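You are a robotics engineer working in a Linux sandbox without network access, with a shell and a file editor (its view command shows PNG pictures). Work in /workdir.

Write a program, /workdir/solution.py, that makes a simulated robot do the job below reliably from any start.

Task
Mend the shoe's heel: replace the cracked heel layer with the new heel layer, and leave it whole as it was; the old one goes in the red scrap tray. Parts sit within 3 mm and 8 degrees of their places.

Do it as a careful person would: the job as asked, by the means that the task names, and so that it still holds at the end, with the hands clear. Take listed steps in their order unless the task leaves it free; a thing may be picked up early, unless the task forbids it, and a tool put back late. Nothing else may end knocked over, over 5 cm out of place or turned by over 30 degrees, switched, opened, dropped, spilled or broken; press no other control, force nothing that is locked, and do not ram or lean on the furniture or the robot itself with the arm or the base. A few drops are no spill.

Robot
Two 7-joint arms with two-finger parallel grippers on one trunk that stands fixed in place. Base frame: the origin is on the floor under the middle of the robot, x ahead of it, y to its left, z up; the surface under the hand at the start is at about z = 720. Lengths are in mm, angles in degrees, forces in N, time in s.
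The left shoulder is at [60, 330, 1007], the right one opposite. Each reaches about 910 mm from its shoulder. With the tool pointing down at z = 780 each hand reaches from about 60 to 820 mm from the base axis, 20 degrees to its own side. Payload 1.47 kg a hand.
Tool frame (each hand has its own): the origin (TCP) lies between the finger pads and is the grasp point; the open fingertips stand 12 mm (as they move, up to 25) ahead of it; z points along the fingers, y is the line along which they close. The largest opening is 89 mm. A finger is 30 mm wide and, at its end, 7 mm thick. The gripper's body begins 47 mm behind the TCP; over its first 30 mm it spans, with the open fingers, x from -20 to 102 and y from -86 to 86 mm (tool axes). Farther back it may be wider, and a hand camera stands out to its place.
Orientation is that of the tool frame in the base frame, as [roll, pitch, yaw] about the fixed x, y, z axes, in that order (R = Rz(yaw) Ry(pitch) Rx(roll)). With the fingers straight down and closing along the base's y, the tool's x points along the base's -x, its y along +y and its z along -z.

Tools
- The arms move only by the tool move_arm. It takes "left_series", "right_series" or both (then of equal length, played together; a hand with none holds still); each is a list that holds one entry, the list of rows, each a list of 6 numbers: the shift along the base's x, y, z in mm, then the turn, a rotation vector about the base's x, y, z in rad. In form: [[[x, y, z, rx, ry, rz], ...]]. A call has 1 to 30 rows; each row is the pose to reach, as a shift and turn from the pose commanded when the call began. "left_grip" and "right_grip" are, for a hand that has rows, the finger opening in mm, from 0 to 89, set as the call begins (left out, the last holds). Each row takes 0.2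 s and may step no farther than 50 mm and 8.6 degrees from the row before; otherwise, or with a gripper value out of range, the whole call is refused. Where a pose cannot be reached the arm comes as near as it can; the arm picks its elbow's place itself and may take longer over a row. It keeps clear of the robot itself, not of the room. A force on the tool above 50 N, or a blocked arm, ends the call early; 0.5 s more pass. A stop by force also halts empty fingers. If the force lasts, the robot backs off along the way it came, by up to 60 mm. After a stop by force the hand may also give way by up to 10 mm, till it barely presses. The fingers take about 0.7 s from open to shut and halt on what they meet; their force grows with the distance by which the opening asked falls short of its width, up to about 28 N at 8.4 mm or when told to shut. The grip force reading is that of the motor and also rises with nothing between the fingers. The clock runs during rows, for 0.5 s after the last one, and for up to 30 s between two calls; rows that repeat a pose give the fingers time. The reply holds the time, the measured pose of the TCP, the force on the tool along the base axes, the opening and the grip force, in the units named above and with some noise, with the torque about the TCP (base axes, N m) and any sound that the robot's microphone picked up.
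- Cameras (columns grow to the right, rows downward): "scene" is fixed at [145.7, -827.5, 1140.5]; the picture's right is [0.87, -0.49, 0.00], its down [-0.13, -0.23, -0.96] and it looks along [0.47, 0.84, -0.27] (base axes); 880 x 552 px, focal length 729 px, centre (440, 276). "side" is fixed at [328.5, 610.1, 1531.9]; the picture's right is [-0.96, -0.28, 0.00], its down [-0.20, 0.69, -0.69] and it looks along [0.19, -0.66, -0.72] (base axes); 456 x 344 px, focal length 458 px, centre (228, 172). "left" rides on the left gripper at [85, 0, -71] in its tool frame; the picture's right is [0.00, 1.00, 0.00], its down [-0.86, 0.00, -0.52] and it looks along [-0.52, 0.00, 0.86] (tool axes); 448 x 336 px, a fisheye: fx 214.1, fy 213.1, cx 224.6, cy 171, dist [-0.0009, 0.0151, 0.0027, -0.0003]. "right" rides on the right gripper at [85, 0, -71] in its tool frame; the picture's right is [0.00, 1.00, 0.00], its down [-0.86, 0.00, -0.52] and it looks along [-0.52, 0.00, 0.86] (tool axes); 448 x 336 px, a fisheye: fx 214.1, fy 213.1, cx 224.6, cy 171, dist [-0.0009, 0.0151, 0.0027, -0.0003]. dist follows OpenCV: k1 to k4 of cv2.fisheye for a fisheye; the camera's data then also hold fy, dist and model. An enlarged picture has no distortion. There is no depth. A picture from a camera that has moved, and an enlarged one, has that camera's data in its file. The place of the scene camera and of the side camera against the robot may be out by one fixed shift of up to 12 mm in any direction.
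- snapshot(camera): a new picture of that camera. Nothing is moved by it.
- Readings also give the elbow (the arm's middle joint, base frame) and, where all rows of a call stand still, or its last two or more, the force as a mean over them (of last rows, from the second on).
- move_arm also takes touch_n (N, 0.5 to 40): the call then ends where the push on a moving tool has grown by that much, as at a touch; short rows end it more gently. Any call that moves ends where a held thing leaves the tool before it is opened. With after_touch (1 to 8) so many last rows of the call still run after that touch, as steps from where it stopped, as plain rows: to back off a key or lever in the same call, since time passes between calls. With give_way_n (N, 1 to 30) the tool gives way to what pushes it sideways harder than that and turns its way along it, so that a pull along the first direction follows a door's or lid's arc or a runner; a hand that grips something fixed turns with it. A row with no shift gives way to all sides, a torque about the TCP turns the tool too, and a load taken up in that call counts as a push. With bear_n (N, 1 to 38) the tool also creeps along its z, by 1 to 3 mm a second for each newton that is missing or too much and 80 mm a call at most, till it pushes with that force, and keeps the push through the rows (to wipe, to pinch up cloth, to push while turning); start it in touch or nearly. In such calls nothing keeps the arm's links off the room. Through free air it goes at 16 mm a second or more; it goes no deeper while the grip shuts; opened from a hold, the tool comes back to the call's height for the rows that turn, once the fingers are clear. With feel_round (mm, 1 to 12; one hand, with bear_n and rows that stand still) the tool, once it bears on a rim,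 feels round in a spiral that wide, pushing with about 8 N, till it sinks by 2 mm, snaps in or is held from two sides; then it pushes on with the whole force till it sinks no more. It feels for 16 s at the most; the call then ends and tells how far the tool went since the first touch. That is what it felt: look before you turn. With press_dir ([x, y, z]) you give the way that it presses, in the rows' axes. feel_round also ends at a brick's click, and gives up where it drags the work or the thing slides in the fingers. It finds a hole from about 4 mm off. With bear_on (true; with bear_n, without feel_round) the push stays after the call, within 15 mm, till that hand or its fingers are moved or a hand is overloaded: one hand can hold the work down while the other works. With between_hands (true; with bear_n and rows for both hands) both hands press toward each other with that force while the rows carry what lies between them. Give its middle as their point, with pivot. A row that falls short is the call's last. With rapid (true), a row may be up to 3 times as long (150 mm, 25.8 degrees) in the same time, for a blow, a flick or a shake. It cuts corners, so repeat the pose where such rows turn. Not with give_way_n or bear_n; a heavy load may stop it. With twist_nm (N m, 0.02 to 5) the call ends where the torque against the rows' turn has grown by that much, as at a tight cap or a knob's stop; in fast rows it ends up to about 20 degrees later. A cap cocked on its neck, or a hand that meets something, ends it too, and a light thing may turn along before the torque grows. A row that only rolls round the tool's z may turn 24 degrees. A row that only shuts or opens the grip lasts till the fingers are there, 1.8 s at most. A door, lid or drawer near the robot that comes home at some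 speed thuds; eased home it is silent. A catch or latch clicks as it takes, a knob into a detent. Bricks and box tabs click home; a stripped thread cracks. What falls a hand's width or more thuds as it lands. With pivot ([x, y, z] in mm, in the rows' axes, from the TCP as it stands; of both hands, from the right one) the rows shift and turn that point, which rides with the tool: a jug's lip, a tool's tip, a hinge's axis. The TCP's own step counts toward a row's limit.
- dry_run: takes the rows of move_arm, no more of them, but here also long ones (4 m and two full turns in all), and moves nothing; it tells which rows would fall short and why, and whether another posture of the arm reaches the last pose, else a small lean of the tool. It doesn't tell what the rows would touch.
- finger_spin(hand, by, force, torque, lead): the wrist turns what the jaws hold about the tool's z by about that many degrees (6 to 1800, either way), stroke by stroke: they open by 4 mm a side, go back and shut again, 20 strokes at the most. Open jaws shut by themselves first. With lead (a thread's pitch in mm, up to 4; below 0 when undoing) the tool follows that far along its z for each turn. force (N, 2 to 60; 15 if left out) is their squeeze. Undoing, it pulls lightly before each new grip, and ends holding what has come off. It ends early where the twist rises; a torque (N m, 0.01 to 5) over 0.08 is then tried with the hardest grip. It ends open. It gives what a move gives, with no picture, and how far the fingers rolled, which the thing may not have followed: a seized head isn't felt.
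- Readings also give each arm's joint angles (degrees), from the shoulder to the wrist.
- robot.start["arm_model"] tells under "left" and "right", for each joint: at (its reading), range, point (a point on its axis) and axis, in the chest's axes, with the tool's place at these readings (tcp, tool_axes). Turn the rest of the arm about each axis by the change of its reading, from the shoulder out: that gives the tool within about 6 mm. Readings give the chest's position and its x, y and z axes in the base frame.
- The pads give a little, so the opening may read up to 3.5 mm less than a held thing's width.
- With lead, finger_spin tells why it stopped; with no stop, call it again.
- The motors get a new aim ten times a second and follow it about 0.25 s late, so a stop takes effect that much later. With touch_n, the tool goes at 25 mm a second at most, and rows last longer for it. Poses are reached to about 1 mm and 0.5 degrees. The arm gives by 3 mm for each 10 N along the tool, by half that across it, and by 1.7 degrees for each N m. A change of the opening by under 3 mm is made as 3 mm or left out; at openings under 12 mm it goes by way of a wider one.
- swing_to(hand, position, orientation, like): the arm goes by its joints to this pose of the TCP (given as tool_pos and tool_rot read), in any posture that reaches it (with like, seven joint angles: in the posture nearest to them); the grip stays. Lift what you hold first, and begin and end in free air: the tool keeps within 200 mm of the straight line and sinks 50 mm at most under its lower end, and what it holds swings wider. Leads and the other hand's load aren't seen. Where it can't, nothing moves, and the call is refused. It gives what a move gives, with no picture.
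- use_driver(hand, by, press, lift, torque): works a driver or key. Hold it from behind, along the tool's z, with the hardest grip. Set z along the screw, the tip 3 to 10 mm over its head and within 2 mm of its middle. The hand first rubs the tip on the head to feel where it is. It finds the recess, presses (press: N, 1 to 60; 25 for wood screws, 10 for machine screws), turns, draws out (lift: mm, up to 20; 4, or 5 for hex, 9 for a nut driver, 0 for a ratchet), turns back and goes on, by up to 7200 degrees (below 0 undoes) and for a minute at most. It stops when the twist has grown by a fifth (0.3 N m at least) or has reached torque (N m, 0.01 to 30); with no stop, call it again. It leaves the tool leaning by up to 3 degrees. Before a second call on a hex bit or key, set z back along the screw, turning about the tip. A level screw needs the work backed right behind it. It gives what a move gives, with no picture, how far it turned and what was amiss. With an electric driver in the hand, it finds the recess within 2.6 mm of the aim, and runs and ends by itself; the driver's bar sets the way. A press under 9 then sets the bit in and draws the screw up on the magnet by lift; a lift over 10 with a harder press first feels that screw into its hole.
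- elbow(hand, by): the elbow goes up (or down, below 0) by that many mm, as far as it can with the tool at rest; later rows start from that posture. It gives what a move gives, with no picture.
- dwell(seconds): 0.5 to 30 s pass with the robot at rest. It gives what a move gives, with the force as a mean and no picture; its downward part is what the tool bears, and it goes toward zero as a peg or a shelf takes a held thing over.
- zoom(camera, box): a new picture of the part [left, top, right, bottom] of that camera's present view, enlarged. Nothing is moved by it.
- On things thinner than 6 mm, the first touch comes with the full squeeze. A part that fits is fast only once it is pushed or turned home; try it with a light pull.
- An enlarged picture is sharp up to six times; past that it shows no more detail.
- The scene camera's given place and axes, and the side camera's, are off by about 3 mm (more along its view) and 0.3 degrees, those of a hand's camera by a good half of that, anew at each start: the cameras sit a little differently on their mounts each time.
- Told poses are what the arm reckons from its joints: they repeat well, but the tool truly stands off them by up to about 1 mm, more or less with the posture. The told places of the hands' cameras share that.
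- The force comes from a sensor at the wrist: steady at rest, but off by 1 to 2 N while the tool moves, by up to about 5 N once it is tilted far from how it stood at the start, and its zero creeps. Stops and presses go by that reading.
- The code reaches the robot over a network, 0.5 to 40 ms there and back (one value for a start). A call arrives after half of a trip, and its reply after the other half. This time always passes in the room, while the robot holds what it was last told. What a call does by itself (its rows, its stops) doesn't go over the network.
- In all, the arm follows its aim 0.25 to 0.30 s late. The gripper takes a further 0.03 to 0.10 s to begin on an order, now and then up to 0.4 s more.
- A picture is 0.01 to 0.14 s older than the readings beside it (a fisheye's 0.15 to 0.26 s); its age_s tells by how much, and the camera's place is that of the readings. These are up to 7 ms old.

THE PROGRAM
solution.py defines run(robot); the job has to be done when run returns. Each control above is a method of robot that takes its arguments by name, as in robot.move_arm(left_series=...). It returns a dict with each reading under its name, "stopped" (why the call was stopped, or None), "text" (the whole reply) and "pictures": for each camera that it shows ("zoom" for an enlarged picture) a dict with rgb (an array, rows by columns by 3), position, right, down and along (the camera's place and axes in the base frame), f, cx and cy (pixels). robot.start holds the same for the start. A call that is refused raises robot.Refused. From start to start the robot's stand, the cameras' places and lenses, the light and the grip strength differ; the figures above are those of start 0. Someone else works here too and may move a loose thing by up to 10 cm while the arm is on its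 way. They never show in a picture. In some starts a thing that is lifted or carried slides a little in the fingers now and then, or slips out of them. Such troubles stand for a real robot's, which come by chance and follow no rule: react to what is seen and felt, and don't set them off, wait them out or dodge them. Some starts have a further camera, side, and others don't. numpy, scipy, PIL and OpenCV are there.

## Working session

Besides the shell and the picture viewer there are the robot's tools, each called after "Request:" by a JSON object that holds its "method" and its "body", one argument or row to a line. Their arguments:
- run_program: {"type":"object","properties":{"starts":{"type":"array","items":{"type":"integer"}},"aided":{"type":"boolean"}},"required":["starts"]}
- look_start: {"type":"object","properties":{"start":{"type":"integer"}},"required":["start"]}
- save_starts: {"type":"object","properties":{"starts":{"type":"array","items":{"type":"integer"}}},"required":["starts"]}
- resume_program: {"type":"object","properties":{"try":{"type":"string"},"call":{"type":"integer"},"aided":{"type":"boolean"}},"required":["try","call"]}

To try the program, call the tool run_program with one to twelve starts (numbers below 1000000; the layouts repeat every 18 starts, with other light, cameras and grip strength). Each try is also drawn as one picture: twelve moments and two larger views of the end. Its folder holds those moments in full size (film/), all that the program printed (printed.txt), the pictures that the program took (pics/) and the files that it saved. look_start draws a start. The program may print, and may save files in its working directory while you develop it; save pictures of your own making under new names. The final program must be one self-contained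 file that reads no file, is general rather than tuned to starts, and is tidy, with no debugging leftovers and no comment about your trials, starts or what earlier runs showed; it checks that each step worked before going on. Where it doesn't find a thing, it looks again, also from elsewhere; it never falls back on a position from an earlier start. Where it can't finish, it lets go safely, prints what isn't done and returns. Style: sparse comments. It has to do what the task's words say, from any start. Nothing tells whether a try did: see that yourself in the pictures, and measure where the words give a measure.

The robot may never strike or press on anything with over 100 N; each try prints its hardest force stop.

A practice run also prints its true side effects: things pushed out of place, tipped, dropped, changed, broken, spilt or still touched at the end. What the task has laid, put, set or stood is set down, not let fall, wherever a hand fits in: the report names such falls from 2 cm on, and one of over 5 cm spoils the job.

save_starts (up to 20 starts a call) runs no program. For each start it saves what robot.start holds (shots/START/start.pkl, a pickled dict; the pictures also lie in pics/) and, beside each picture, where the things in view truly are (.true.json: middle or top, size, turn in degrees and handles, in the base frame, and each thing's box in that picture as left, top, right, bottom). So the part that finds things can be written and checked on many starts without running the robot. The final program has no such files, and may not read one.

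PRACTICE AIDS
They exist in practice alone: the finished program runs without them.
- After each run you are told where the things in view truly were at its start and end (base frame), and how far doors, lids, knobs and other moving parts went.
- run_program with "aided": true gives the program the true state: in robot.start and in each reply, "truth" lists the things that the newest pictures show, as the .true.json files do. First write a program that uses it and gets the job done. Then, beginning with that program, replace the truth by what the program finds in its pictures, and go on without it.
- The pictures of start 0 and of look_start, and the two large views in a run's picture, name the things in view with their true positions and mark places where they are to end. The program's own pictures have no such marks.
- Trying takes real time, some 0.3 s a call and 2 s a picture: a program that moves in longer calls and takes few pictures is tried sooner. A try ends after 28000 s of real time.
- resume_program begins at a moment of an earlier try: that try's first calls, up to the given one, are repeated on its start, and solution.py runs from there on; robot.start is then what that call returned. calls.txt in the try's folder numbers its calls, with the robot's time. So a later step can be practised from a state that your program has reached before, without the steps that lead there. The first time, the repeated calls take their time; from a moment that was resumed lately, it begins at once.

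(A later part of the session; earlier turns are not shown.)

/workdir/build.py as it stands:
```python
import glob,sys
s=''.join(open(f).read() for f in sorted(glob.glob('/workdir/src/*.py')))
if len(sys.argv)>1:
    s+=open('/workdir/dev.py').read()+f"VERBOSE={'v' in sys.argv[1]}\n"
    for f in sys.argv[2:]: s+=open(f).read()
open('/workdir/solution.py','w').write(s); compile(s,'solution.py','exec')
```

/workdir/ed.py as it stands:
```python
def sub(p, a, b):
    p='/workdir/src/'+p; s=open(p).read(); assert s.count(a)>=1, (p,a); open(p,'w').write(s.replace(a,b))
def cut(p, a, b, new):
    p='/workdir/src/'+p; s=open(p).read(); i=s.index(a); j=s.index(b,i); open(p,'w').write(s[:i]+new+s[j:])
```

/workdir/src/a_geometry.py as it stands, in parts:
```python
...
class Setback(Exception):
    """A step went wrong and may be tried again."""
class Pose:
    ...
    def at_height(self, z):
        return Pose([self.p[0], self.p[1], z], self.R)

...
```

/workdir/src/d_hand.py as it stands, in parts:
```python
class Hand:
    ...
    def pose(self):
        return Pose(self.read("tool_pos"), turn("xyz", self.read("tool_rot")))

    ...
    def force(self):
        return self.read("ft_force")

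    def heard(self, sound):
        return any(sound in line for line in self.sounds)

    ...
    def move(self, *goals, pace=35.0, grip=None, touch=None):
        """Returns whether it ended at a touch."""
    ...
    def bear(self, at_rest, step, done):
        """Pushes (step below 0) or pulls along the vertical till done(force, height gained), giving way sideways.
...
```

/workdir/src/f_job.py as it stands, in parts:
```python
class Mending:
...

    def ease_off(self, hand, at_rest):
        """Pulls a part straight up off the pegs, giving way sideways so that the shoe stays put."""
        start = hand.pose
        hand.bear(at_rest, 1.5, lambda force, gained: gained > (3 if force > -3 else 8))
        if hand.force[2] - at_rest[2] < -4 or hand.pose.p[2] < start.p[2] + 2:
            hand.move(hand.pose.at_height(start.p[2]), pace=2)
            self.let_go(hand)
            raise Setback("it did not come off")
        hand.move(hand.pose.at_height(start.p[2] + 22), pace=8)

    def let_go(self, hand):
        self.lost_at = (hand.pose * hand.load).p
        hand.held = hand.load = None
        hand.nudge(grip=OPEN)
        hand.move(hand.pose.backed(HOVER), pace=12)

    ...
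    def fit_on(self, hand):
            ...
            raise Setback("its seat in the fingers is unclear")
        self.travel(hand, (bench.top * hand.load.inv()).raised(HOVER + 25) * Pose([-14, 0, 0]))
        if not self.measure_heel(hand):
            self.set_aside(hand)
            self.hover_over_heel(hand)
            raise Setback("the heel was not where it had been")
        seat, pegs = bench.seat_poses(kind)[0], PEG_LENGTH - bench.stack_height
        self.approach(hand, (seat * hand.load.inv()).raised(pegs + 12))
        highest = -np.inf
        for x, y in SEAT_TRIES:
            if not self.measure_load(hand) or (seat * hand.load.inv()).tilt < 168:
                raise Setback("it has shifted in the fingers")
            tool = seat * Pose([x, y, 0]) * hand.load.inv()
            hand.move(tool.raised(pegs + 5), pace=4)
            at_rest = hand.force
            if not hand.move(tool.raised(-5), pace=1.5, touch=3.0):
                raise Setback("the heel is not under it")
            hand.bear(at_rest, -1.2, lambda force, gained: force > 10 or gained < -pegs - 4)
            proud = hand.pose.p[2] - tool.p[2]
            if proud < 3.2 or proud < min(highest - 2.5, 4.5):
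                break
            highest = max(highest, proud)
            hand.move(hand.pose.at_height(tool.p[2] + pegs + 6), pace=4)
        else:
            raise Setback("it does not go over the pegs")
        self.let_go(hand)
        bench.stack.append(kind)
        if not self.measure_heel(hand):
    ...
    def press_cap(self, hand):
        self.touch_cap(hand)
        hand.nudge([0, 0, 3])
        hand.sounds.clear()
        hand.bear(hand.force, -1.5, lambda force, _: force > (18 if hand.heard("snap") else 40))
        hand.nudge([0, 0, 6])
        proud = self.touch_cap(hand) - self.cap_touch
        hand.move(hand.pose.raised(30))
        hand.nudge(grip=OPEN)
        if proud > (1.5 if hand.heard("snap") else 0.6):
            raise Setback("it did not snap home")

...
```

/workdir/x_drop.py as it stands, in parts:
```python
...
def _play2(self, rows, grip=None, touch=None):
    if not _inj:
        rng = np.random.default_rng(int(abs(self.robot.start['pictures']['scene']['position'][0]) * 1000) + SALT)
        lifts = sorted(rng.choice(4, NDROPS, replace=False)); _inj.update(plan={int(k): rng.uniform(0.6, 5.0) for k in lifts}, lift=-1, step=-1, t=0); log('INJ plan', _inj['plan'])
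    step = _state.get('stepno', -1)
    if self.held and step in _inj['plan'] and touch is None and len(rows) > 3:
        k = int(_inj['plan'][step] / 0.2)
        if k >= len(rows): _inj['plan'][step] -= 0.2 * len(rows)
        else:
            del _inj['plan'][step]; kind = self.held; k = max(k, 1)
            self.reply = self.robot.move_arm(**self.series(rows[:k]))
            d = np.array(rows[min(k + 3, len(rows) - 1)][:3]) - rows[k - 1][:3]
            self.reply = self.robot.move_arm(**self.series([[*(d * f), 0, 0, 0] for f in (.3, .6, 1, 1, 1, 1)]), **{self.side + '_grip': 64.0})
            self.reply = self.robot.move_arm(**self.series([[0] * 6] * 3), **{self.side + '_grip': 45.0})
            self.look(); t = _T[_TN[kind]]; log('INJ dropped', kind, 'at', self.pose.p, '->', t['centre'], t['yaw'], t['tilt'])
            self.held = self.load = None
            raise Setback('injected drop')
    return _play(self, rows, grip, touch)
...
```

View /workdir/runs/029_start38/film.png

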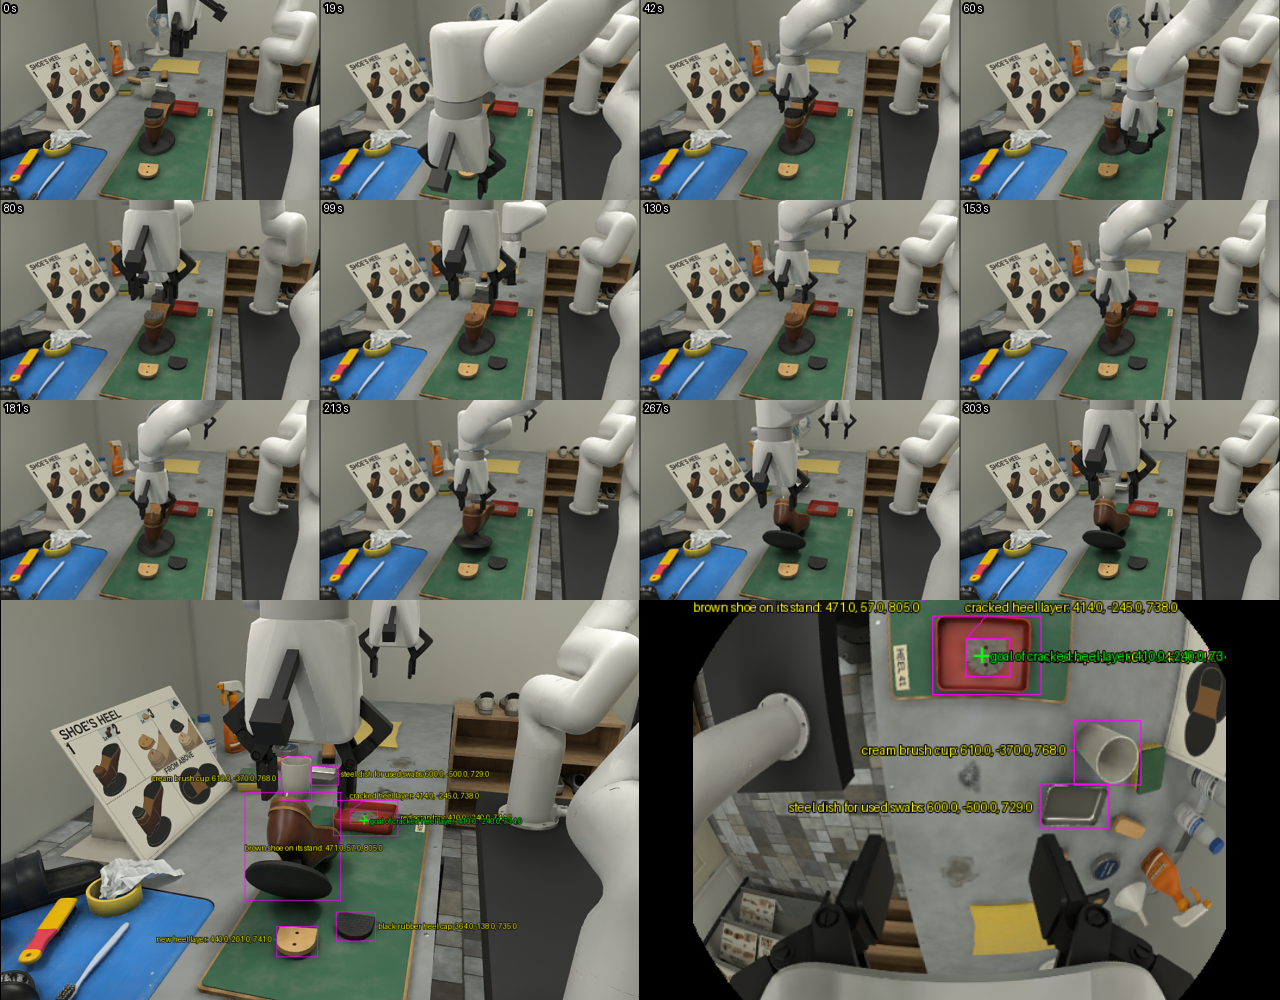

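```bash
cd /workdir && python3 - <<'E'
from ed import *
cut('f_job.py','    def ease_off(','    def let_go(','''    def ease_off(self, hand, at_rest):
        """Pulls a part straight up off the pegs; if the shoe comes along, it is lowered again."""
        start = hand.pose
        hand.bear(at_rest, 1.5, lambda force, gained: gained > (3 if force > -3 else 8))
        if hand.force[2] - at_rest[2] < -4 or hand.pose.p[2] < start.p[2] + 2:
            hand.bear(at_rest, -1.5, lambda force, _: force > -2)
            self.let_go(hand)
            raise Setback("it did not come off")
        hand.move(hand.pose.at_height(start.p[2] + 22), pace=8)

''')
sub('f_job.py','        hand.sounds.clear()\n','')
sub('f_job.py','        highest = -np.inf\n','        highest = -np.inf\n        hand.sounds.clear()\n')
sub('f_job.py','if proud < 3.2 or proud < min(highest - 2.5, 4.5):','if proud < 3.2 or proud < min(highest - 2.5, 4.5) or hand.heard("snap"):')
E
python3 build.py q x_drop.py
```

```text
(no output)
```

Request:
{"method": "run_program", "body": {
  "starts": [45,46,47,48,49,50,51,52,53,54],
  "aided": true
}}

```text
start 45: the program ran to its end; ended at 317 s after 241 calls; force stops 0; side effects: heel old was dropped, not set down; cracked heel layer was let fall 15 cm into its place; picture: runs/030_start45/film.png
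truly, at the start (base frame, mm): new heel layer middle [440.0, 201.0, 741.0], turned -82.0 degrees; black rubber heel cap middle [460.0, 68.0, 864.0], turned -90.0 degrees; cracked heel layer middle [460.0, 68.0, 854.0], turned -90.0 degrees; heel scrap top [410.0, -240.0, 734.0], turned -90.0 degrees; brown shoe on its stand middle [460.0, -20.0, 797.0], turned -90.0 degrees; red scrap tray middle [410.0, -240.0, 744.0], turned -90.0 degrees; green work board middle [410.0, 0.0, 728.0], turned -90.0 degrees; cream brush cup middle [610.0, -370.0, 768.0], turned -90.0 degrees
truly, at the end (base frame, mm): new heel layer middle [460.0, 67.0, 854.0], turned -90.0 degrees; black rubber heel cap middle [460.0, 68.0, 864.0], turned -90.0 degrees; cracked heel layer middle [411.0, -239.0, 738.0], turned -72.0 degrees; heel scrap top [410.0, -240.0, 734.0], turned -90.0 degrees; red scrap tray middle [410.0, -240.0, 744.0], turned -90.0 degrees; cream brush cup middle [610.0, -370.0, 768.0], turned -90.0 degrees; brown shoe on its stand middle [460.0, -20.0, 797.0], turned -90.0 degrees; steel dish for used swabs middle [600.0, -500.0, 729.0], turned -2.0 degrees
Setback: injected drop.
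Setback: injected drop.
Setback: injected drop.
Setback: injected drop.
The heel is mended.

start 46: the program ran to its end; ended at 331 s after 254 calls; force stops 0; side effects: none; picture: runs/030_start46/film.png
truly, at the start (base frame, mm): new heel layer middle [440.0, 201.0, 741.0], turned -82.0 degrees; black rubber heel cap middle [460.0, 68.0, 864.0], turned -90.0 degrees; cracked heel layer middle [460.0, 68.0, 854.0], turned -90.0 degrees; heel scrap top [410.0, -240.0, 734.0], turned -90.0 degrees; brown shoe on its stand middle [460.0, -20.0, 797.0], turned -90.0 degrees; red scrap tray middle [410.0, -240.0, 744.0], turned -90.0 degrees; green work board middle [410.0, 0.0, 728.0], turned -90.0 degrees; cream brush cup middle [610.0, -370.0, 768.0], turned -90.0 degrees
truly, at the end (base frame, mm): new heel layer middle [460.0, 67.0, 854.0], turned -90.0 degrees; black rubber heel cap middle [460.0, 68.0, 864.0], turned -90.0 degrees; cracked heel layer middle [412.0, -242.0, 738.0], turned -90.0 degrees; heel scrap top [410.0, -240.0, 734.0], turned -90.0 degrees; red scrap tray middle [410.0, -240.0, 744.0], turned -90.0 degrees; cream brush cup middle [610.0, -370.0, 768.0], turned -90.0 degrees; brown shoe on its stand middle [460.0, -20.0, 797.0], turned -90.0 degrees; steel dish for used swabs middle [600.0, -500.0, 729.0], turned -2.0 degrees
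Setback: injected drop.
Setback: injected drop.
Setback: injected drop.
The heel is mended.

start 47: the program ran to its end; ended at 234 s after 182 calls; force stops 0; side effects: heel top is still touched; picture: runs/030_start47/film.png
truly, at the start (base frame, mm): new heel layer middle [440.0, 201.0, 741.0], turned -82.0 degrees; black rubber heel cap middle [460.0, 68.0, 864.0], turned -90.0 degrees; cracked heel layer middle [460.0, 68.0, 854.0], turned -90.0 degrees; heel scrap top [410.0, -240.0, 734.0], turned -90.0 degrees; brown shoe on its stand middle [460.0, -20.0, 797.0], turned -90.0 degrees; red scrap tray middle [410.0, -240.0, 744.0], turned -90.0 degrees; green work board middle [410.0, 0.0, 728.0], turned -90.0 degrees
truly, at the end (base frame, mm): new heel layer middle [460.0, 67.0, 854.0], turned -90.0 degrees; black rubber heel cap middle [369.0, 143.0, 890.0], turned -90.0 degrees; cracked heel layer middle [413.0, -244.0, 738.0], turned -150.0 degrees; heel scrap top [410.0, -240.0, 734.0], turned -90.0 degrees; brown shoe on its stand middle [460.0, -20.0, 797.0], turned -90.0 degrees; green work board middle [410.0, 0.0, 728.0], turned -90.0 degrees; red scrap tray middle [410.0, -240.0, 744.0], turned -90.0 degrees; cream brush cup middle [610.0, -370.0, 768.0], turned -90.0 degrees; pale blue toothbrush middle [715.0, 291.0, 727.0], turned 95.0 degrees; steel dish for used swabs middle [600.0, -500.0, 729.0], turned -2.0 degrees; white wipe middle [773.0, 108.0, 749.0], its own corners [[765.0, 186.0, 746.0], [707.0, 43.0, 720.0], [821.0, 21.0, 720.0], [790.0, 180.0, 744.0]], 58% lying open; yellow tape roll middle [780.0, 152.0, 735.0], turned -50.0 degrees
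Setback: injected drop.
Setback: injected drop.
Traceback (most recent call last):
  File "solution.py", line 1431, in run
    try: _run(_state['spy'])
         ~~~~^^^^^^^^^^^^^^^
  File "solution.py", line 1360, in run
    job.persist(steps[0][1])
    ~~~~~~~~~~~^^^^^^^^^^^^^
  File "solution.py", line 1333, in persist
    if step():
       ~~~~^^
  File "solution.py", line 1458, in g
    def g(self): _state['stepno'] = i; log('STEP', i); return f(self)
                                                              ~^^^^^^
  File "solution.py", line 1323, in fit_cap
    seated = self.transfer("cap", self.bench.seat_poses, self.fit_on)
  File "solution.py", line 1272, in transfer
    (put if direct else self.set_aside)(hand)
    ~~~~~~~~~~~~~~~~~~~~~~~~~~~~~~~~~~~^^^^^^
  File "solution.py", line 1423, in g
    r = f(self, *a, **k)
  File "solution.py", line 1223, in fit_on
    self.travel(hand, (bench.top * hand.load.inv()).raised(HOVER + 25) * Pose([-14, 0, 0]))
    ~~~~~~~~~~~^^^^^^^^^^^^^^^^^^^^^^^^^^^^^^^^^^^^^^^^^^^^^^^^^^^^^^^^^^^^^^^^^^^^^^^^^^^^
  File "solution.py", line 875, in travel
    hand.move(*way, grip=None if hand.held else OPEN)
    ~~~~~~~~~^^^^^^^^^^^^^^^^^^^^^^^^^^^^^^^^^^^^^^^^
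  File "solution.py", line 595, in move
    if self.play(rows, grip, touch):
       ~~~~~~~~~^^^^^^^^^^^^^^^^^^^
  File "solution.py", line 1449, in _play2
    self.reply = self.robot.move_arm(**self.series([[*(d * f), 0, 0, 0] for f in (.3, .6, 1, 1, 1, 1)]), **{self.side + '_grip': 64.0})
                 ~~~~~~~~~~~~~~~~~~~^^^^^^^^^^^^^^^^^^^^^^^^^^^^^^^^^^^^^^^^^^^^^^^^^^^^^^^^^^^^^^^^^^^^^^^^^^^^^^^^^^^^^^^^^^^^^^^^^^^
  File "solution.py", line 1381, in f
    rep = getattr(s.r, k)(**kw); s.n += 1; s.upd(rep); s.t = rep.get('time', s.t)
Refused: row 3 steps farther than a row can; nothing moved

start 48: the program ran to its end; ended at 362 s after 271 calls; force stops 0; side effects: none; picture: runs/030_start48/film.png
truly, at the start (base frame, mm): new heel layer middle [440.0, 201.0, 741.0], turned -82.0 degrees; black rubber heel cap middle [460.0, 68.0, 864.0], turned -90.0 degrees; cracked heel layer middle [460.0, 68.0, 854.0], turned -90.0 degrees; heel scrap top [410.0, -240.0, 734.0], turned -90.0 degrees; brown shoe on its stand middle [460.0, -19.0, 797.0], turned -90.0 degrees; red scrap tray middle [410.0, -240.0, 744.0], turned -90.0 degrees; green work board middle [410.0, 0.0, 728.0], turned -90.0 degrees; cream brush cup middle [610.0, -370.0, 768.0], turned -90.0 degrees
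truly, at the end (base frame, mm): new heel layer middle [460.0, 68.0, 854.0], turned -90.0 degrees; black rubber heel cap middle [460.0, 68.0, 864.0], turned -90.0 degrees; cracked heel layer middle [411.0, -241.0, 738.0], turned -45.0 degrees; heel scrap top [410.0, -240.0, 734.0], turned -90.0 degrees; red scrap tray middle [410.0, -240.0, 744.0], turned -90.0 degrees; cream brush cup middle [610.0, -370.0, 768.0], turned -90.0 degrees; brown shoe on its stand middle [460.0, -20.0, 797.0], turned -90.0 degrees; steel dish for used swabs middle [600.0, -500.0, 729.0], turned -2.0 degrees
Setback: injected drop.
Setback: injected drop.
Setback: it is not where it was.
Setback: injected drop.
The heel is mended.

start 49: the program ran to its end; ended at 379 s after 352 calls; force stops 0; side effects: none; picture: runs/030_start49/film.png
truly, at the start (base frame, mm): new heel layer middle [440.0, 201.0, 741.0], turned -82.0 degrees; black rubber heel cap middle [460.0, 68.0, 864.0], turned -90.0 degrees; cracked heel layer middle [460.0, 68.0, 854.0], turned -90.0 degrees; heel scrap top [410.0, -240.0, 734.0], turned -90.0 degrees; brown shoe on its stand middle [460.0, -20.0, 797.0], turned -90.0 degrees; red scrap tray middle [410.0, -240.0, 744.0], turned -90.0 degrees; green work board middle [410.0, 0.0, 728.0], turned -90.0 degrees
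truly, at the end (base frame, mm): new heel layer middle [460.0, 68.0, 854.0], turned -90.0 degrees; black rubber heel cap middle [755.0, -98.0, 748.0], turned -139.0 degrees; cracked heel layer middle [412.0, -243.0, 738.0], turned -89.0 degrees; heel scrap top [410.0, -240.0, 734.0], turned -90.0 degrees; red scrap tray middle [410.0, -240.0, 744.0], turned -90.0 degrees; cream brush cup middle [610.0, -370.0, 768.0], turned -90.0 degrees; brown shoe on its stand middle [460.0, -20.0, 797.0], turned -90.0 degrees; steel dish for used swabs middle [600.0, -500.0, 729.0], turned -2.0 degrees
Setback: injected drop.
Setback: injected drop.
Setback: injected drop.
Stopped: the heel cap was not found. Not done: press the cap home.

start 50: the program ran to its end; ended at 395 s after 436 calls; force stops 0; side effects: none; picture: runs/030_start50/film.png
truly, at the start (base frame, mm): new heel layer middle [440.0, 201.0, 741.0], turned -82.0 degrees; black rubber heel cap middle [460.0, 68.0, 864.0], turned -90.0 degrees; cracked heel layer middle [460.0, 68.0, 854.0], turned -90.0 degrees; heel scrap top [410.0, -240.0, 734.0], turned -90.0 degrees; brown shoe on its stand middle [460.0, -19.0, 797.0], turned -90.0 degrees; red scrap tray middle [410.0, -240.0, 744.0], turned -90.0 degrees; green work board middle [410.0, 0.0, 728.0], turned -90.0 degrees
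truly, at the end (base frame, mm): new heel layer middle [460.0, 68.0, 854.0], turned -90.0 degrees; black rubber heel cap middle [364.0, 128.0, 735.0], turned -32.0 degrees; cracked heel layer middle [415.0, -243.0, 738.0], turned 90.0 degrees; heel scrap top [410.0, -240.0, 734.0], turned -90.0 degrees; red scrap tray middle [410.0, -240.0, 744.0], turned -90.0 degrees; brown shoe on its stand middle [460.0, -19.0, 797.0], turned -90.0 degrees; green work board middle [410.0, 0.0, 728.0], turned -90.0 degrees
Setback: injected drop.
Setback: injected drop.
Setback: it is not where it was.
Setback: it is not where it was.
Setback: the arm fell short.
Setback: the arm fell short.
Setback: the arm fell short.
Setback: the arm fell short.
Setback: the arm fell short.
Setback: the arm fell short.
Setback: the arm fell short.
Setback: the arm fell short.
Setback: the arm fell short.
Stopped: the step kept going wrong. Not done: press the cap home.
The right hand may not be clear: the arm fell short.
The right hand may not be clear: the arm fell short.

start 51: the program ran to its end; ended at 285 s after 210 calls; force stops 0; side effects: heel old was dropped, not set down; cracked heel layer was let fall 14 cm into its place; picture: runs/030_start51/film.png
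truly, at the start (base frame, mm): new heel layer middle [440.0, 201.0, 741.0], turned -82.0 degrees; black rubber heel cap middle [460.0, 68.0, 864.0], turned -90.0 degrees; cracked heel layer middle [460.0, 68.0, 854.0], turned -90.0 degrees; heel scrap top [410.0, -240.0, 734.0], turned -90.0 degrees; brown shoe on its stand middle [460.0, -19.0, 797.0], turned -90.0 degrees; red scrap tray middle [410.0, -240.0, 744.0], turned -90.0 degrees; green work board middle [410.0, 0.0, 728.0], turned -90.0 degrees; cream brush cup middle [610.0, -370.0, 768.0], turned -90.0 degrees
truly, at the end (base frame, mm): new heel layer middle [460.0, 68.0, 854.0], turned -90.0 degrees; black rubber heel cap middle [460.0, 68.0, 864.0], turned -90.0 degrees; cracked heel layer middle [380.0, -212.0, 751.0], turned -88.0 degrees; heel scrap top [410.0, -240.0, 734.0], turned -90.0 degrees; red scrap tray middle [410.0, -240.0, 744.0], turned -90.0 degrees; cream brush cup middle [610.0, -370.0, 768.0], turned -90.0 degrees; brown shoe on its stand middle [460.0, -19.0, 797.0], turned -90.0 degrees; steel dish for used swabs middle [600.0, -500.0, 729.0], turned -2.0 degrees
Setback: injected drop.
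Setback: injected drop.
Setback: injected drop.
The heel is mended.

start 52: the program ran to its end; ended at 129 s after 92 calls; force stops 0; side effects: heel old is still touched; picture: runs/030_start52/film.png
truly, at the start (base frame, mm): new heel layer middle [440.0, 201.0, 741.0], turned -82.0 degrees; black rubber heel cap middle [460.0, 68.0, 864.0], turned -90.0 degrees; cracked heel layer middle [460.0, 68.0, 854.0], turned -90.0 degrees; heel scrap top [410.0, -240.0, 734.0], turned -90.0 degrees; brown shoe on its stand middle [460.0, -19.0, 797.0], turned -90.0 degrees; red scrap tray middle [410.0, -240.0, 744.0], turned -90.0 degrees; green work board middle [410.0, 0.0, 728.0], turned -90.0 degrees
truly, at the end (base frame, mm): new heel layer middle [440.0, 201.0, 741.0], turned -82.0 degrees; black rubber heel cap middle [364.0, 136.0, 735.0], turned -90.0 degrees; cracked heel layer middle [360.0, -31.0, 888.0], turned -90.0 degrees; heel scrap top [410.0, -240.0, 734.0], turned -90.0 degrees; brown shoe on its stand middle [460.0, -19.0, 797.0], turned -90.0 degrees; green work board middle [410.0, 0.0, 728.0], turned -90.0 degrees; red scrap tray middle [410.0, -240.0, 744.0], turned -90.0 degrees; cream brush cup middle [610.0, -370.0, 768.0], turned -90.0 degrees
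Setback: injected drop.
Traceback (most recent call last):
  File "solution.py", line 1431, in run
    try: _run(_state['spy'])
         ~~~~^^^^^^^^^^^^^^^
  File "solution.py", line 1360, in run
    job.persist(steps[0][1])
    ~~~~~~~~~~~^^^^^^^^^^^^^
  File "solution.py", line 1333, in persist
    if step():
       ~~~~^^
  File "solution.py", line 1458, in g
    def g(self): _state['stepno'] = i; log('STEP', i); return f(self)
                                                              ~^^^^^^
  File "solution.py", line 1316, in scrap_old
    self.transfer("old", self.bench.tray_poses, self.scrap)
    ~~~~~~~~~~~~~^^^^^^^^^^^^^^^^^^^^^^^^^^^^^^^^^^^^^^^^^^
  File "solution.py", line 1272, in transfer
    (put if direct else self.set_aside)(hand)
    ~~~~~~~~~~~~~~~~~~~~~~~~~~~~~~~~~~~^^^^^^
  File "solution.py", line 1423, in g
    r = f(self, *a, **k)
  File "solution.py", line 1214, in scrap
    if goal is None or self.green_share(hand, goal) > 0.1:
                       ~~~~~~~~~~~~~~~~^^^^^^^^^^^^
  File "solution.py", line 1047, in green_share
    self.travel(hand, tool.at_height(self.bench.clear_height(tool, hand.load)))
    ~~~~~~~~~~~^^^^^^^^^^^^^^^^^^^^^^^^^^^^^^^^^^^^^^^^^^^^^^^^^^^^^^^^^^^^^^^^
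  File "solution.py", line 875, in travel
    hand.move(*way, grip=None if hand.held else OPEN)
    ~~~~~~~~~^^^^^^^^^^^^^^^^^^^^^^^^^^^^^^^^^^^^^^^^
  File "solution.py", line 595, in move
    if self.play(rows, grip, touch):
       ~~~~~~~~~^^^^^^^^^^^^^^^^^^^
  File "solution.py", line 1449, in _play2
    self.reply = self.robot.move_arm(**self.series([[*(d * f), 0, 0, 0] for f in (.3, .6, 1, 1, 1, 1)]), **{self.side + '_grip': 64.0})
                 ~~~~~~~~~~~~~~~~~~~^^^^^^^^^^^^^^^^^^^^^^^^^^^^^^^^^^^^^^^^^^^^^^^^^^^^^^^^^^^^^^^^^^^^^^^^^^^^^^^^^^^^^^^^^^^^^^^^^^^
  File "solution.py", line 1381, in f
    rep = getattr(s.r, k)(**kw); s.n += 1; s.upd(rep); s.t = rep.get('time', s.t)
Refused: row 3 steps farther than a row can; nothing moved

start 53: the program ran to its end; ended at 92 s after 71 calls; force stops 0; side effects: heel old is still touched; picture: runs/030_start53/film.png
truly, at the start (base frame, mm): new heel layer middle [440.0, 201.0, 741.0], turned -82.0 degrees; black rubber heel cap middle [460.0, 68.0, 864.0], turned -90.0 degrees; cracked heel layer middle [460.0, 68.0, 854.0], turned -90.0 degrees; heel scrap top [410.0, -240.0, 734.0], turned -90.0 degrees; brown shoe on its stand middle [460.0, -20.0, 797.0], turned -90.0 degrees; red scrap tray middle [410.0, -240.0, 744.0], turned -90.0 degrees; green work board middle [410.0, 0.0, 728.0], turned -90.0 degrees
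truly, at the end (base frame, mm): new heel layer middle [440.0, 201.0, 741.0], turned -82.0 degrees; black rubber heel cap middle [363.0, 135.0, 735.0], turned -90.0 degrees; cracked heel layer middle [360.0, -128.0, 888.0], turned -90.0 degrees; heel scrap top [410.0, -240.0, 734.0], turned -90.0 degrees; brown shoe on its stand middle [460.0, -20.0, 797.0], turned -90.0 degrees; red scrap tray middle [410.0, -240.0, 744.0], turned -90.0 degrees; green work board middle [410.0, 0.0, 728.0], turned -90.0 degrees; cream brush cup middle [610.0, -370.0, 768.0], turned -90.0 degrees
Traceback (most recent call last):
  File "solution.py", line 1431, in run
    try: _run(_state['spy'])
         ~~~~^^^^^^^^^^^^^^^
  File "solution.py", line 1360, in run
    job.persist(steps[0][1])
    ~~~~~~~~~~~^^^^^^^^^^^^^
  File "solution.py", line 1333, in persist
    if step():
       ~~~~^^
  File "solution.py", line 1458, in g
    def g(self): _state['stepno'] = i; log('STEP', i); return f(self)
                                                              ~^^^^^^
  File "solution.py", line 1316, in scrap_old
    self.transfer("old", self.bench.tray_poses, self.scrap)
    ~~~~~~~~~~~~~^^^^^^^^^^^^^^^^^^^^^^^^^^^^^^^^^^^^^^^^^^
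  File "solution.py", line 1272, in transfer
    (put if direct else self.set_aside)(hand)
    ~~~~~~~~~~~~~~~~~~~~~~~~~~~~~~~~~~~^^^^^^
  File "solution.py", line 1423, in g
    r = f(self, *a, **k)
  File "solution.py", line 1214, in scrap
    if goal is None or self.green_share(hand, goal) > 0.1:
                       ~~~~~~~~~~~~~~~~^^^^^^^^^^^^
  File "solution.py", line 1047, in green_share
    self.travel(hand, tool.at_height(self.bench.clear_height(tool, hand.load)))
    ~~~~~~~~~~~^^^^^^^^^^^^^^^^^^^^^^^^^^^^^^^^^^^^^^^^^^^^^^^^^^^^^^^^^^^^^^^^
  File "solution.py", line 875, in travel
    hand.move(*way, grip=None if hand.held else OPEN)
    ~~~~~~~~~^^^^^^^^^^^^^^^^^^^^^^^^^^^^^^^^^^^^^^^^
  File "solution.py", line 595, in move
    if self.play(rows, grip, touch):
       ~~~~~~~~~^^^^^^^^^^^^^^^^^^^
  File "solution.py", line 1449, in _play2
    self.reply = self.robot.move_arm(**self.series([[*(d * f), 0, 0, 0] for f in (.3, .6, 1, 1, 1, 1)]), **{self.side + '_grip': 64.0})
                 ~~~~~~~~~~~~~~~~~~~^^^^^^^^^^^^^^^^^^^^^^^^^^^^^^^^^^^^^^^^^^^^^^^^^^^^^^^^^^^^^^^^^^^^^^^^^^^^^^^^^^^^^^^^^^^^^^^^^^^
  File "solution.py", line 1381, in f
    rep = getattr(s.r, k)(**kw); s.n += 1; s.upd(rep); s.t = rep.get('time', s.t)
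Refused: row 3 steps farther than a row can; nothing moved

start 54: the program ran to its end; ended at 324 s after 236 calls; force stops 0; side effects: none; picture: runs/030_start54/film.png
truly, at the start (base frame, mm): new heel layer middle [490.0, 201.0, 741.0], turned -82.0 degrees; black rubber heel cap middle [510.0, 68.0, 864.0], turned -90.0 degrees; cracked heel layer middle [510.0, 68.0, 854.0], turned -90.0 degrees; heel scrap top [460.0, -240.0, 734.0], turned -90.0 degrees; brown shoe on its stand middle [510.0, -19.0, 797.0], turned -90.0 degrees; green work board middle [460.0, 0.0, 728.0], turned -90.0 degrees; red scrap tray middle [460.0, -240.0, 744.0], turned -90.0 degrees
truly, at the end (base frame, mm): new heel layer middle [510.0, 68.0, 854.0], turned -90.0 degrees; black rubber heel cap middle [510.0, 68.0, 864.0], turned -90.0 degrees; cracked heel layer middle [462.0, -242.0, 738.0], turned -150.0 degrees; heel scrap top [460.0, -240.0, 734.0], turned -90.0 degrees; red scrap tray middle [460.0, -240.0, 744.0], turned -90.0 degrees; cream brush cup middle [660.0, -370.0, 768.0], turned -90.0 degrees; brown shoe on its stand middle [510.0, -20.0, 797.0], turned -90.0 degrees
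Setback: injected drop.
Setback: injected drop.
Setback: injected drop.
The heel is mended.
```

```bash
cd /workdir && sed -i 's/(.3, .6, 1, 1, 1, 1)/(.3, .6, .85, 1, 1, 1)/' x_drop.py && grep -h "INJ dropped" runs/030*/log.txt | sed 's/INJ dropped //; s/  */ /g' | cut -c1-90; sed -n '/^STEP 3/,$p' runs/030_start50/log.txt | grep -v "^  fit.*ag 0.[0-5]" | cut -c1-200 | head -60
```

```text
cap at [368.8 143.2 908. ] -> [368.0, 145.0, 735.0] -90.0 0
old at [ 411.8 -241. 908.3] -> [411.0, -239.0, 738.0] -72.0 0
new at [460.2 49.3 950.3] -> [461.0, 3.0, 846.0] 93.0 161
cap at [461.9 65.8 894.2] -> [460.0, 68.0, 866.0] -90.0 0
old at [ 378.4 -190.2 909.2] -> [369.0, -173.0, 753.0] -139.0 44
new at [460.2 63.1 894.9] -> [460.0, 68.0, 854.0] -90.0 0
cap at [435.1 68.6 945.2] -> [361.0, 132.0, 735.0] -89.0 0
old at [ 394.6 -216.7 908.2] -> [361.0, -97.0, 734.0] -89.0 0
new at [460.4 63.6 894.5] -> [460.0, 68.0, 854.0] -90.0 0
old at [359.9 -1. 907.4] -> [402.0, 66.0, 744.0] -96.0 160
new at [459.6 62.6 894.7] -> [460.0, 67.0, 854.0] -90.0 0
cap at [460.6 63.5 893.9] -> [460.0, 68.0, 866.0] -90.0 0
old at [ 369.5 -177.2 908.1] -> [354.0, -171.0, 752.0] -101.0 41
new at [459.9 50. 949.2] -> [453.0, 181.0, 741.0] 126.0 166
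cap at [460.2 74.5 959. ] -> [755.0, -98.0, 748.0] -139.0 90
old at [359.8 31.5 908. ] -> [460.0, 68.0, 854.0] -91.0 0
cap at [460.3 50.4 958.2] -> [455.0, 2.0, 847.0] 89.0 161
old at [ 364.5 -170. 908.2] -> [380.0, -212.0, 751.0] -88.0 28
new at [459.3 49.4 950.4] -> [359.0, 49.0, 735.0] -100.0 180
cap at [360.2 132.9 817.5] -> [361.0, 137.0, 735.0] -90.0 0
cap at [365.2 134.7 908.5] -> [388.0, 122.0, 735.0] -88.0 0
old at [ 428.1 -189. 908.6] -> [410.0, -73.0, 734.0] -89.0 0
new at [490.5 196.5 825.4] -> [490.0, 201.0, 741.0] -81.0 0
cap at [413. 134.6 817.5] -> [413.0, 138.0, 735.0] -89.0 0
STEP 3
choose_grip #157 t209.6 cap [365.6 138.1 739.8] 
pick_up #159 t209.6 left cap [ 4.   0.  14.6]
  fit cap #162 ag 0.92 [365.4 138.3 740.5] yaw -90.4 tilt 0.0 ERR [0.4 0.3 0.5] -0.4 truetilt 0 gap [0.6 1.8 5.6 6.3] 0.1s
  fit cap #165 ag 0.91 [365.3 138.6 740.3] yaw -90.3 tilt 0.0 ERR [0.3 0.6 0.3] -0.3 truetilt 0 gap [0.2 2.2 5.8 6.4] 0.1s
fit_on #168 t227.0 left
  fit cap #169 ag 0.91 [366.4 138.1 803. ] yaw -90.4 tilt 0.7 ERR [0.4 0.1 0. ] -0.4 truetilt 0 gap [0.4 2.6 6.  6.5] 0.1s
INJ dropped cap at [460.3  50.4 958.2] -> [455.0, 2.0, 847.0] 89.0 161
PRINT Setback: injected drop.
recover #173 t232.5
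STEP 3
search #175 t235.8 cap  
  fit cap #180 ag 0.67 [454.5  12.8 869.7] yaw 89.8 tilt 0.0 ERR [-0.5 10.8 17.7] 0.8 truetilt 161 gap [1.  1.4 5.4 6.3] 0.1s
  fit cap #180 ag 0.71 [454.7  12.8 869.9] yaw 89.3 tilt 1.7 ERR [-0.3 10.8 17.9] 0.3 truetilt 161 gap [1.  1.4 5.4 6.3] 0.1s
  fit cap #180 ag 0.91 [455.9   5.1 853.5] yaw 89.1 tilt 19.4 ERR [0.9 3.1 1.5] 0.1 truetilt 161 gap [1.  1.4 5.5 6.3] 0.3s
choose_grip #180 t238.3 cap [455.4   1.8 844. ] 
   dry left hand would fall short: row 28, 29, 30 (row 28: joint 7 at its end (1 is at the shoulder); short by 1.0 mm and 73.0 degrees; another posture of th
   dry left hand would fall short: row 28, 29, 30 (row 28: joint 7 at its end (1 is at the shoulder); short by 1.0 mm and 73.0 degrees; another posture of th
pick_up #184 t238.3 left cap [ -3.3  -0.  -30.4]
  fit cap #186 ag 0.64 [460.6   0.  850.7] yaw 116.2 tilt 174.4 ERR [ 5.6 -2.  -1.3] 27.2 truetilt 161 gap [1.  1.4 5.4 6.3] 0.2s
PRINT Setback: it is not where it was.
recover #186 t241.7
STEP 3
search #188 t245.7 cap  
  fit cap #193 ag 0.64 [454.3  14.8 874.1] yaw 90.0 tilt 0.0 ERR [-0.7 12.8 22.1] 1.0 truetilt 161 gap [1.  1.5 5.5 6.3] 0.1s
  fit cap #193 ag 0.68 [454.6  12.6 869.6] yaw 89.1 tilt 3.0 ERR [-0.4 10.6 17.6] 0.1 truetilt 161 gap [1.  1.5 5.5 6.3] 0.1s
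  fit cap #193 ag 0.87 [455.7   7.  855.8] yaw 88.3 tilt 21.0 ERR [0.7 5.  3.8] -0.7 truetilt 161 gap [0.9 1.5 5.4 6.3] 0.3s
choose_grip #193 t248.8 cap [454.7   3.6 846.4] 
   dry left hand would fall short: row 28, 29, 30 (row 28: joint 7 at its end (1 is at the shoulder); short by 1.0 mm and 73.0 degrees; another posture of th
pick_up #196 t248.8 left cap [ -3.3  -0.  -28.1]
  fit cap #198 ag 0.66 [460.6  -4.6 849. ] yaw 128.5 tilt 176.3 ERR [ 5.6 -6.6 -3. ] 39.5 truetilt 161 gap [1.  1.5 5.5 6.3] 0.3s
  fit cap #201 ag 0.73 [456.4  -6.1 841.4] yaw -77.2 tilt 170.6 ERR [  1.4  -8.1 -10.6] -166.2 truetilt 161 gap [0.3 2.5 6.  6.5] 0.3s
  fit cap #205 ag 0.65 [458.8 -11.  846.2] yaw 62.8 tilt 175.9 ERR [  3.8 -13.   -5.8] -26.2 truetilt 161 gap [0.5 2.  5.8 6.5] 0.1s
  fit cap #205 ag 0.69 [452.7 -11.7 846. ] yaw 122.4 tilt 175.2 ERR [ -2.3 -13.7  -6. ] 33.4 truetilt 161 gap [0.4 2.  5.7 6.4] 0.3s
PRINT Setback: it is not where it was.
recover #205 t263.6
STEP 3
search #207 t267.7 cap  
  fit cap #212 ag 0.64 [451.3  13.8 876.9] yaw 90.0 tilt 0.0 ERR [-3.7 11.8 24.9] 1.0 truetilt 161 gap [0.7 1.7 5.6 6.4] 0.1s
  fit cap #212 ag 0.72 [451.7  13.7 874.7] yaw 88.9 tilt 6.6 ERR [-3.3 11.7 22.7] -0.1 truetilt 161 gap [0.7 1.7 5.6 6.4] 0.1s
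  fit cap #212 ag 0.89 [455.9   3.8 851.6] yaw 89.3 tilt 19.4 ERR [ 0.9  1.8 -0.4] 0.3 truetilt 161 gap [0.7 1.6 5.5 6.3] 0.3s
choose_grip #212 t270.8 cap [456.    0.5 842.1] 
   dry left hand would fall short: row 28, 29, 30 (row 28: joint 7 at its end (1 is at the shoulder); short by 2.0 mm and 72.0 degrees; another posture of th
   dry left hand would fall short: row 28, 29, 30 (row 28: joint 7 at its end (1 is at the shoulder); short by 1.0 mm and 72.0 degrees; another posture of th
pick_up #216 t270.8 left cap [ -1.7  -0.  -28.6]
  fit cap #218 ag 0.95 [455.9   0.5 841.5] yaw -84.7 tilt 160.6 ERR [  0.9  -1.5 -10.5] -173.7 truetilt 161 gap [0.9 1.5 5.5 6.3] 0.1s
  fit cap #221 ag 0.95 [455.7   0.8 841.4] yaw -84.7 tilt 160.6 ERR [  0.7  -1.2 -10.6] -173.7 truetilt 161 gap [0.3 2.  5.7 6.4] 0.1s
set_aside #224 t284.2 left
hand_over #224 t284.2 left
   dry right hand would fall short: row 6, 7, 8, 9, 10, 11, 12, 13, 14, 15, 16, 17, 18 (row 6: the arm would meet the other arm; short by 11.0 mm and 8.0 deg
   dry right hand would fall short: row 9, 10, 11, 12, 13, 14 (row 9: the arm would meet the other arm; short by 19.0 mm and 6.0 degrees; no clear posture re
   dry left hand would fall short: row 22, 23, 24, 25, 26, 27, 28 (row 22: joint 2, 6 at its end (1 is at the shoulder); short by 4.0 mm and 7.0 degrees; ano
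   dry left hand would fall short: row 22, 23, 24, 25, 26, 27, 28 (row 22: joint 2, 6 at its end (1 is at the shoulder); short by 4.0 mm and 7.0 degrees; ano
   dry right hand would fall short: row 9, 10, 11, 12, 13, 14 (row 9: the arm would meet the other arm; short by 19.0 mm and 6.0 degrees; no clear posture re
   dry right hand would fall short: row 6, 7, 8, 9, 10, 11, 12, 13, 14, 15, 16, 17, 18 (row 6: the arm would meet the other arm; short by 11.0 mm and 8.0 deg
   dry right hand would fall short: row 16, 17, 18, 19, 20, 21, 22, 23, 24, 25 (row 16: the arm would meet the other arm; short by 7.0 mm and 3.0 degrees; no
   dry right hand would fall short: row 17, 18, 19, 20, 21, 22, 23, 24, 25 (row 17: the arm would meet the other arm; short by 8.0 mm and 3.0 degrees; no cle
   dry right hand would fall short: row 5, 6, 7, 8, 9, 10, 11, 12, 13, 14, 15, 16, 17 (row 5: the arm would meet the other arm; short by 6.0 mm and 4.0 degre
   dry right hand would fall short: row 9, 10, 11, 12, 13, 14, 15, 16, 17 (row 9: the arm would meet the other arm; short by 13.0 mm and 4.0 degrees; no clea
   dry left hand would fall short: row 21, 22, 23, 24, 25, 26 (row 21: joint 5, 7 at its end (1 is at the shoulder); short by 2.0 mm and 4.0 degrees; another
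```

```bash
cd /workdir && sed -n '/^hand_over #224/,$p' runs/030_start50/log.txt | grep -v "^  fit.*ag 0.[0-5]" | cut -c1-230 > /tmp/l; grep -c dry /tmp/l; grep -v "would meet the other arm" /tmp/l | grep -A22 -B3 -m1 "^  fit" | cut -c1-200
```

```text
106
   dry left hand would fall short: row 18, 19, 20, 21, 22, 23 (row 18: the arm is stretched; short by 12.0 mm and 7.0 degrees; another posture of the arm rea
   dry left hand would fall short: row 22, 23, 24, 25, 26, 27, 28 (row 22: joint 2, 6 at its end (1 is at the shoulder); short by 2.0 mm and 3.0 degrees; ano
   dry left hand would fall short: row 22, 23, 24, 25, 26, 27, 28 (row 22: joint 2, 6 at its end (1 is at the shoulder); short by 2.0 mm and 3.0 degrees; ano
  fit cap #279 ag 0.98 [ 509.3    0.5 1016.4] yaw 26.6 tilt 90.1 ERR [ 0.3 -4.5 -4.6] 1.6 truetilt 91 gap [1.4 3.6 6.7 7. ] 0.1s
  fit cap #281 ag 0.67 [ 511.4    2.4 1013.8] yaw 26.4 tilt 90.1 ERR [ 2.4 -2.6 -7.2] 1.4 truetilt 91 gap [1.7 3.6 6.2 6.3] 0.1s
let_go #284 t299.7 left
  fit cap #288 ag 0.82 [ 510.7    3.5 1013.2] yaw 24.7 tilt 87.6 ERR [ 1.7 -2.5 -7.8] -0.3 truetilt 91 gap [2.4 4.3 6.7 6.7] 0.1s
   dry right hand would fall short: row 13, 14, 15, 16, 17 (row 13: joint 1 at its end (1 is at the shoulder); short by 4.0 mm and 4.0 degrees; another postu
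PRINT Setback: the arm fell short.
recover #292 t314.5
  fit cap #295 ag 0.93 [361.7 137.8 957.4] yaw -30.3 tilt 46.8 ERR [-2.3 -4.2 -0.6] 1.7 truetilt 46 gap [1.1 3.1 6.  6.3] 0.1s
set_aside #295 t317.8 right
   dry right hand would fall short: row 2, 3, 4, 5, 6, 7, 8, 9, 10, 11, 12, 13, 14, 15, 16, 17, 18, 19 (row 2: joint 1 at its end (1 is at the shoulder); sho
   dry right hand would fall short: row 6, 7, 8, 9, 10, 11, 12, 13, 14, 15, 16, 17, 18, 19, 20, 21, 22, 23, 24, 25, 26 (row 6: joint 1 at its end (1 is at th
   dry right hand would fall short: row 3, 4, 5, 6, 7, 8, 9, 10, 11, 12, 13, 14, 15 (row 3: joint 1 at its end (1 is at the shoulder); short by 7.0 mm and 7.
   dry right hand would fall short: row 2, 3, 4, 5, 6, 7, 8, 9, 10, 11, 12, 13, 14, 15, 16, 17, 18, 19, 20, 21, 22, 23, 24, 25, 26, 27, 28, 29, 30 (row 2: jo
   dry right hand would fall short: row 2, 3, 4, 5, 6, 7, 8, 9, 10, 11, 12, 13, 14, 15 (row 2: joint 1 at its end (1 is at the shoulder); short by 5.0 mm and
   dry right hand would fall short: row 2, 3, 4, 5, 6, 7, 8, 9, 10, 11, 12, 13, 14, 15, 16, 17, 18, 19 (row 2: joint 1 at its end (1 is at the shoulder); sho
   dry right hand would fall short: row 5, 6, 7, 8, 9, 10, 11, 12, 13, 14, 15, 16, 17, 18, 19, 20, 21, 22, 23, 24, 25, 26 (row 5: joint 1 at its end (1 is at
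   dry right hand would fall short: row 2, 3, 4, 5, 6, 7, 8, 9, 10, 11, 12, 13, 14, 15 (row 2: joint 1 at its end (1 is at the shoulder); short by 6.0 mm and
   dry right hand would fall short: row 2, 3, 4, 5, 6, 7, 8, 9, 10, 11, 12, 13, 14, 15, 16, 17, 18, 19, 20, 21, 22, 23, 24, 25, 26, 27, 28, 29, 30 (row 2: jo
   dry right hand would fall short: row 4, 5, 6, 7, 8, 9, 10, 11, 12, 13, 14, 15, 16, 17, 18, 19, 20, 21, 22, 23, 24, 25, 26 (row 4: joint 1 at its end (1 is
   dry right hand would fall short: row 2, 3, 4, 5, 6, 7, 8, 9, 10, 11, 12, 13, 14, 15 (row 2: joint 1 at its end (1 is at the shoulder); short by 11.0 mm an
   dry right hand would fall short: row 2, 3, 4, 5, 6, 7, 8, 9, 10, 11, 12, 13, 14, 15, 16, 17, 18, 19, 20, 21, 22, 23, 24, 25, 26, 27, 28, 29, 30 (row 2: jo
   dry right hand would fall short: row 6, 7, 8, 9, 10, 11, 12, 13, 14, 15, 16, 17, 18, 19, 20, 21, 22, 23, 24, 25, 26 (row 6: joint 1, 7 at its end (1 is at
   dry right hand would fall short: row 3, 4, 5, 6, 7, 8, 9, 10, 11, 12, 13, 14, 15 (row 3: joint 1 at its end (1 is at the shoulder); short by 5.0 mm and 5.
```

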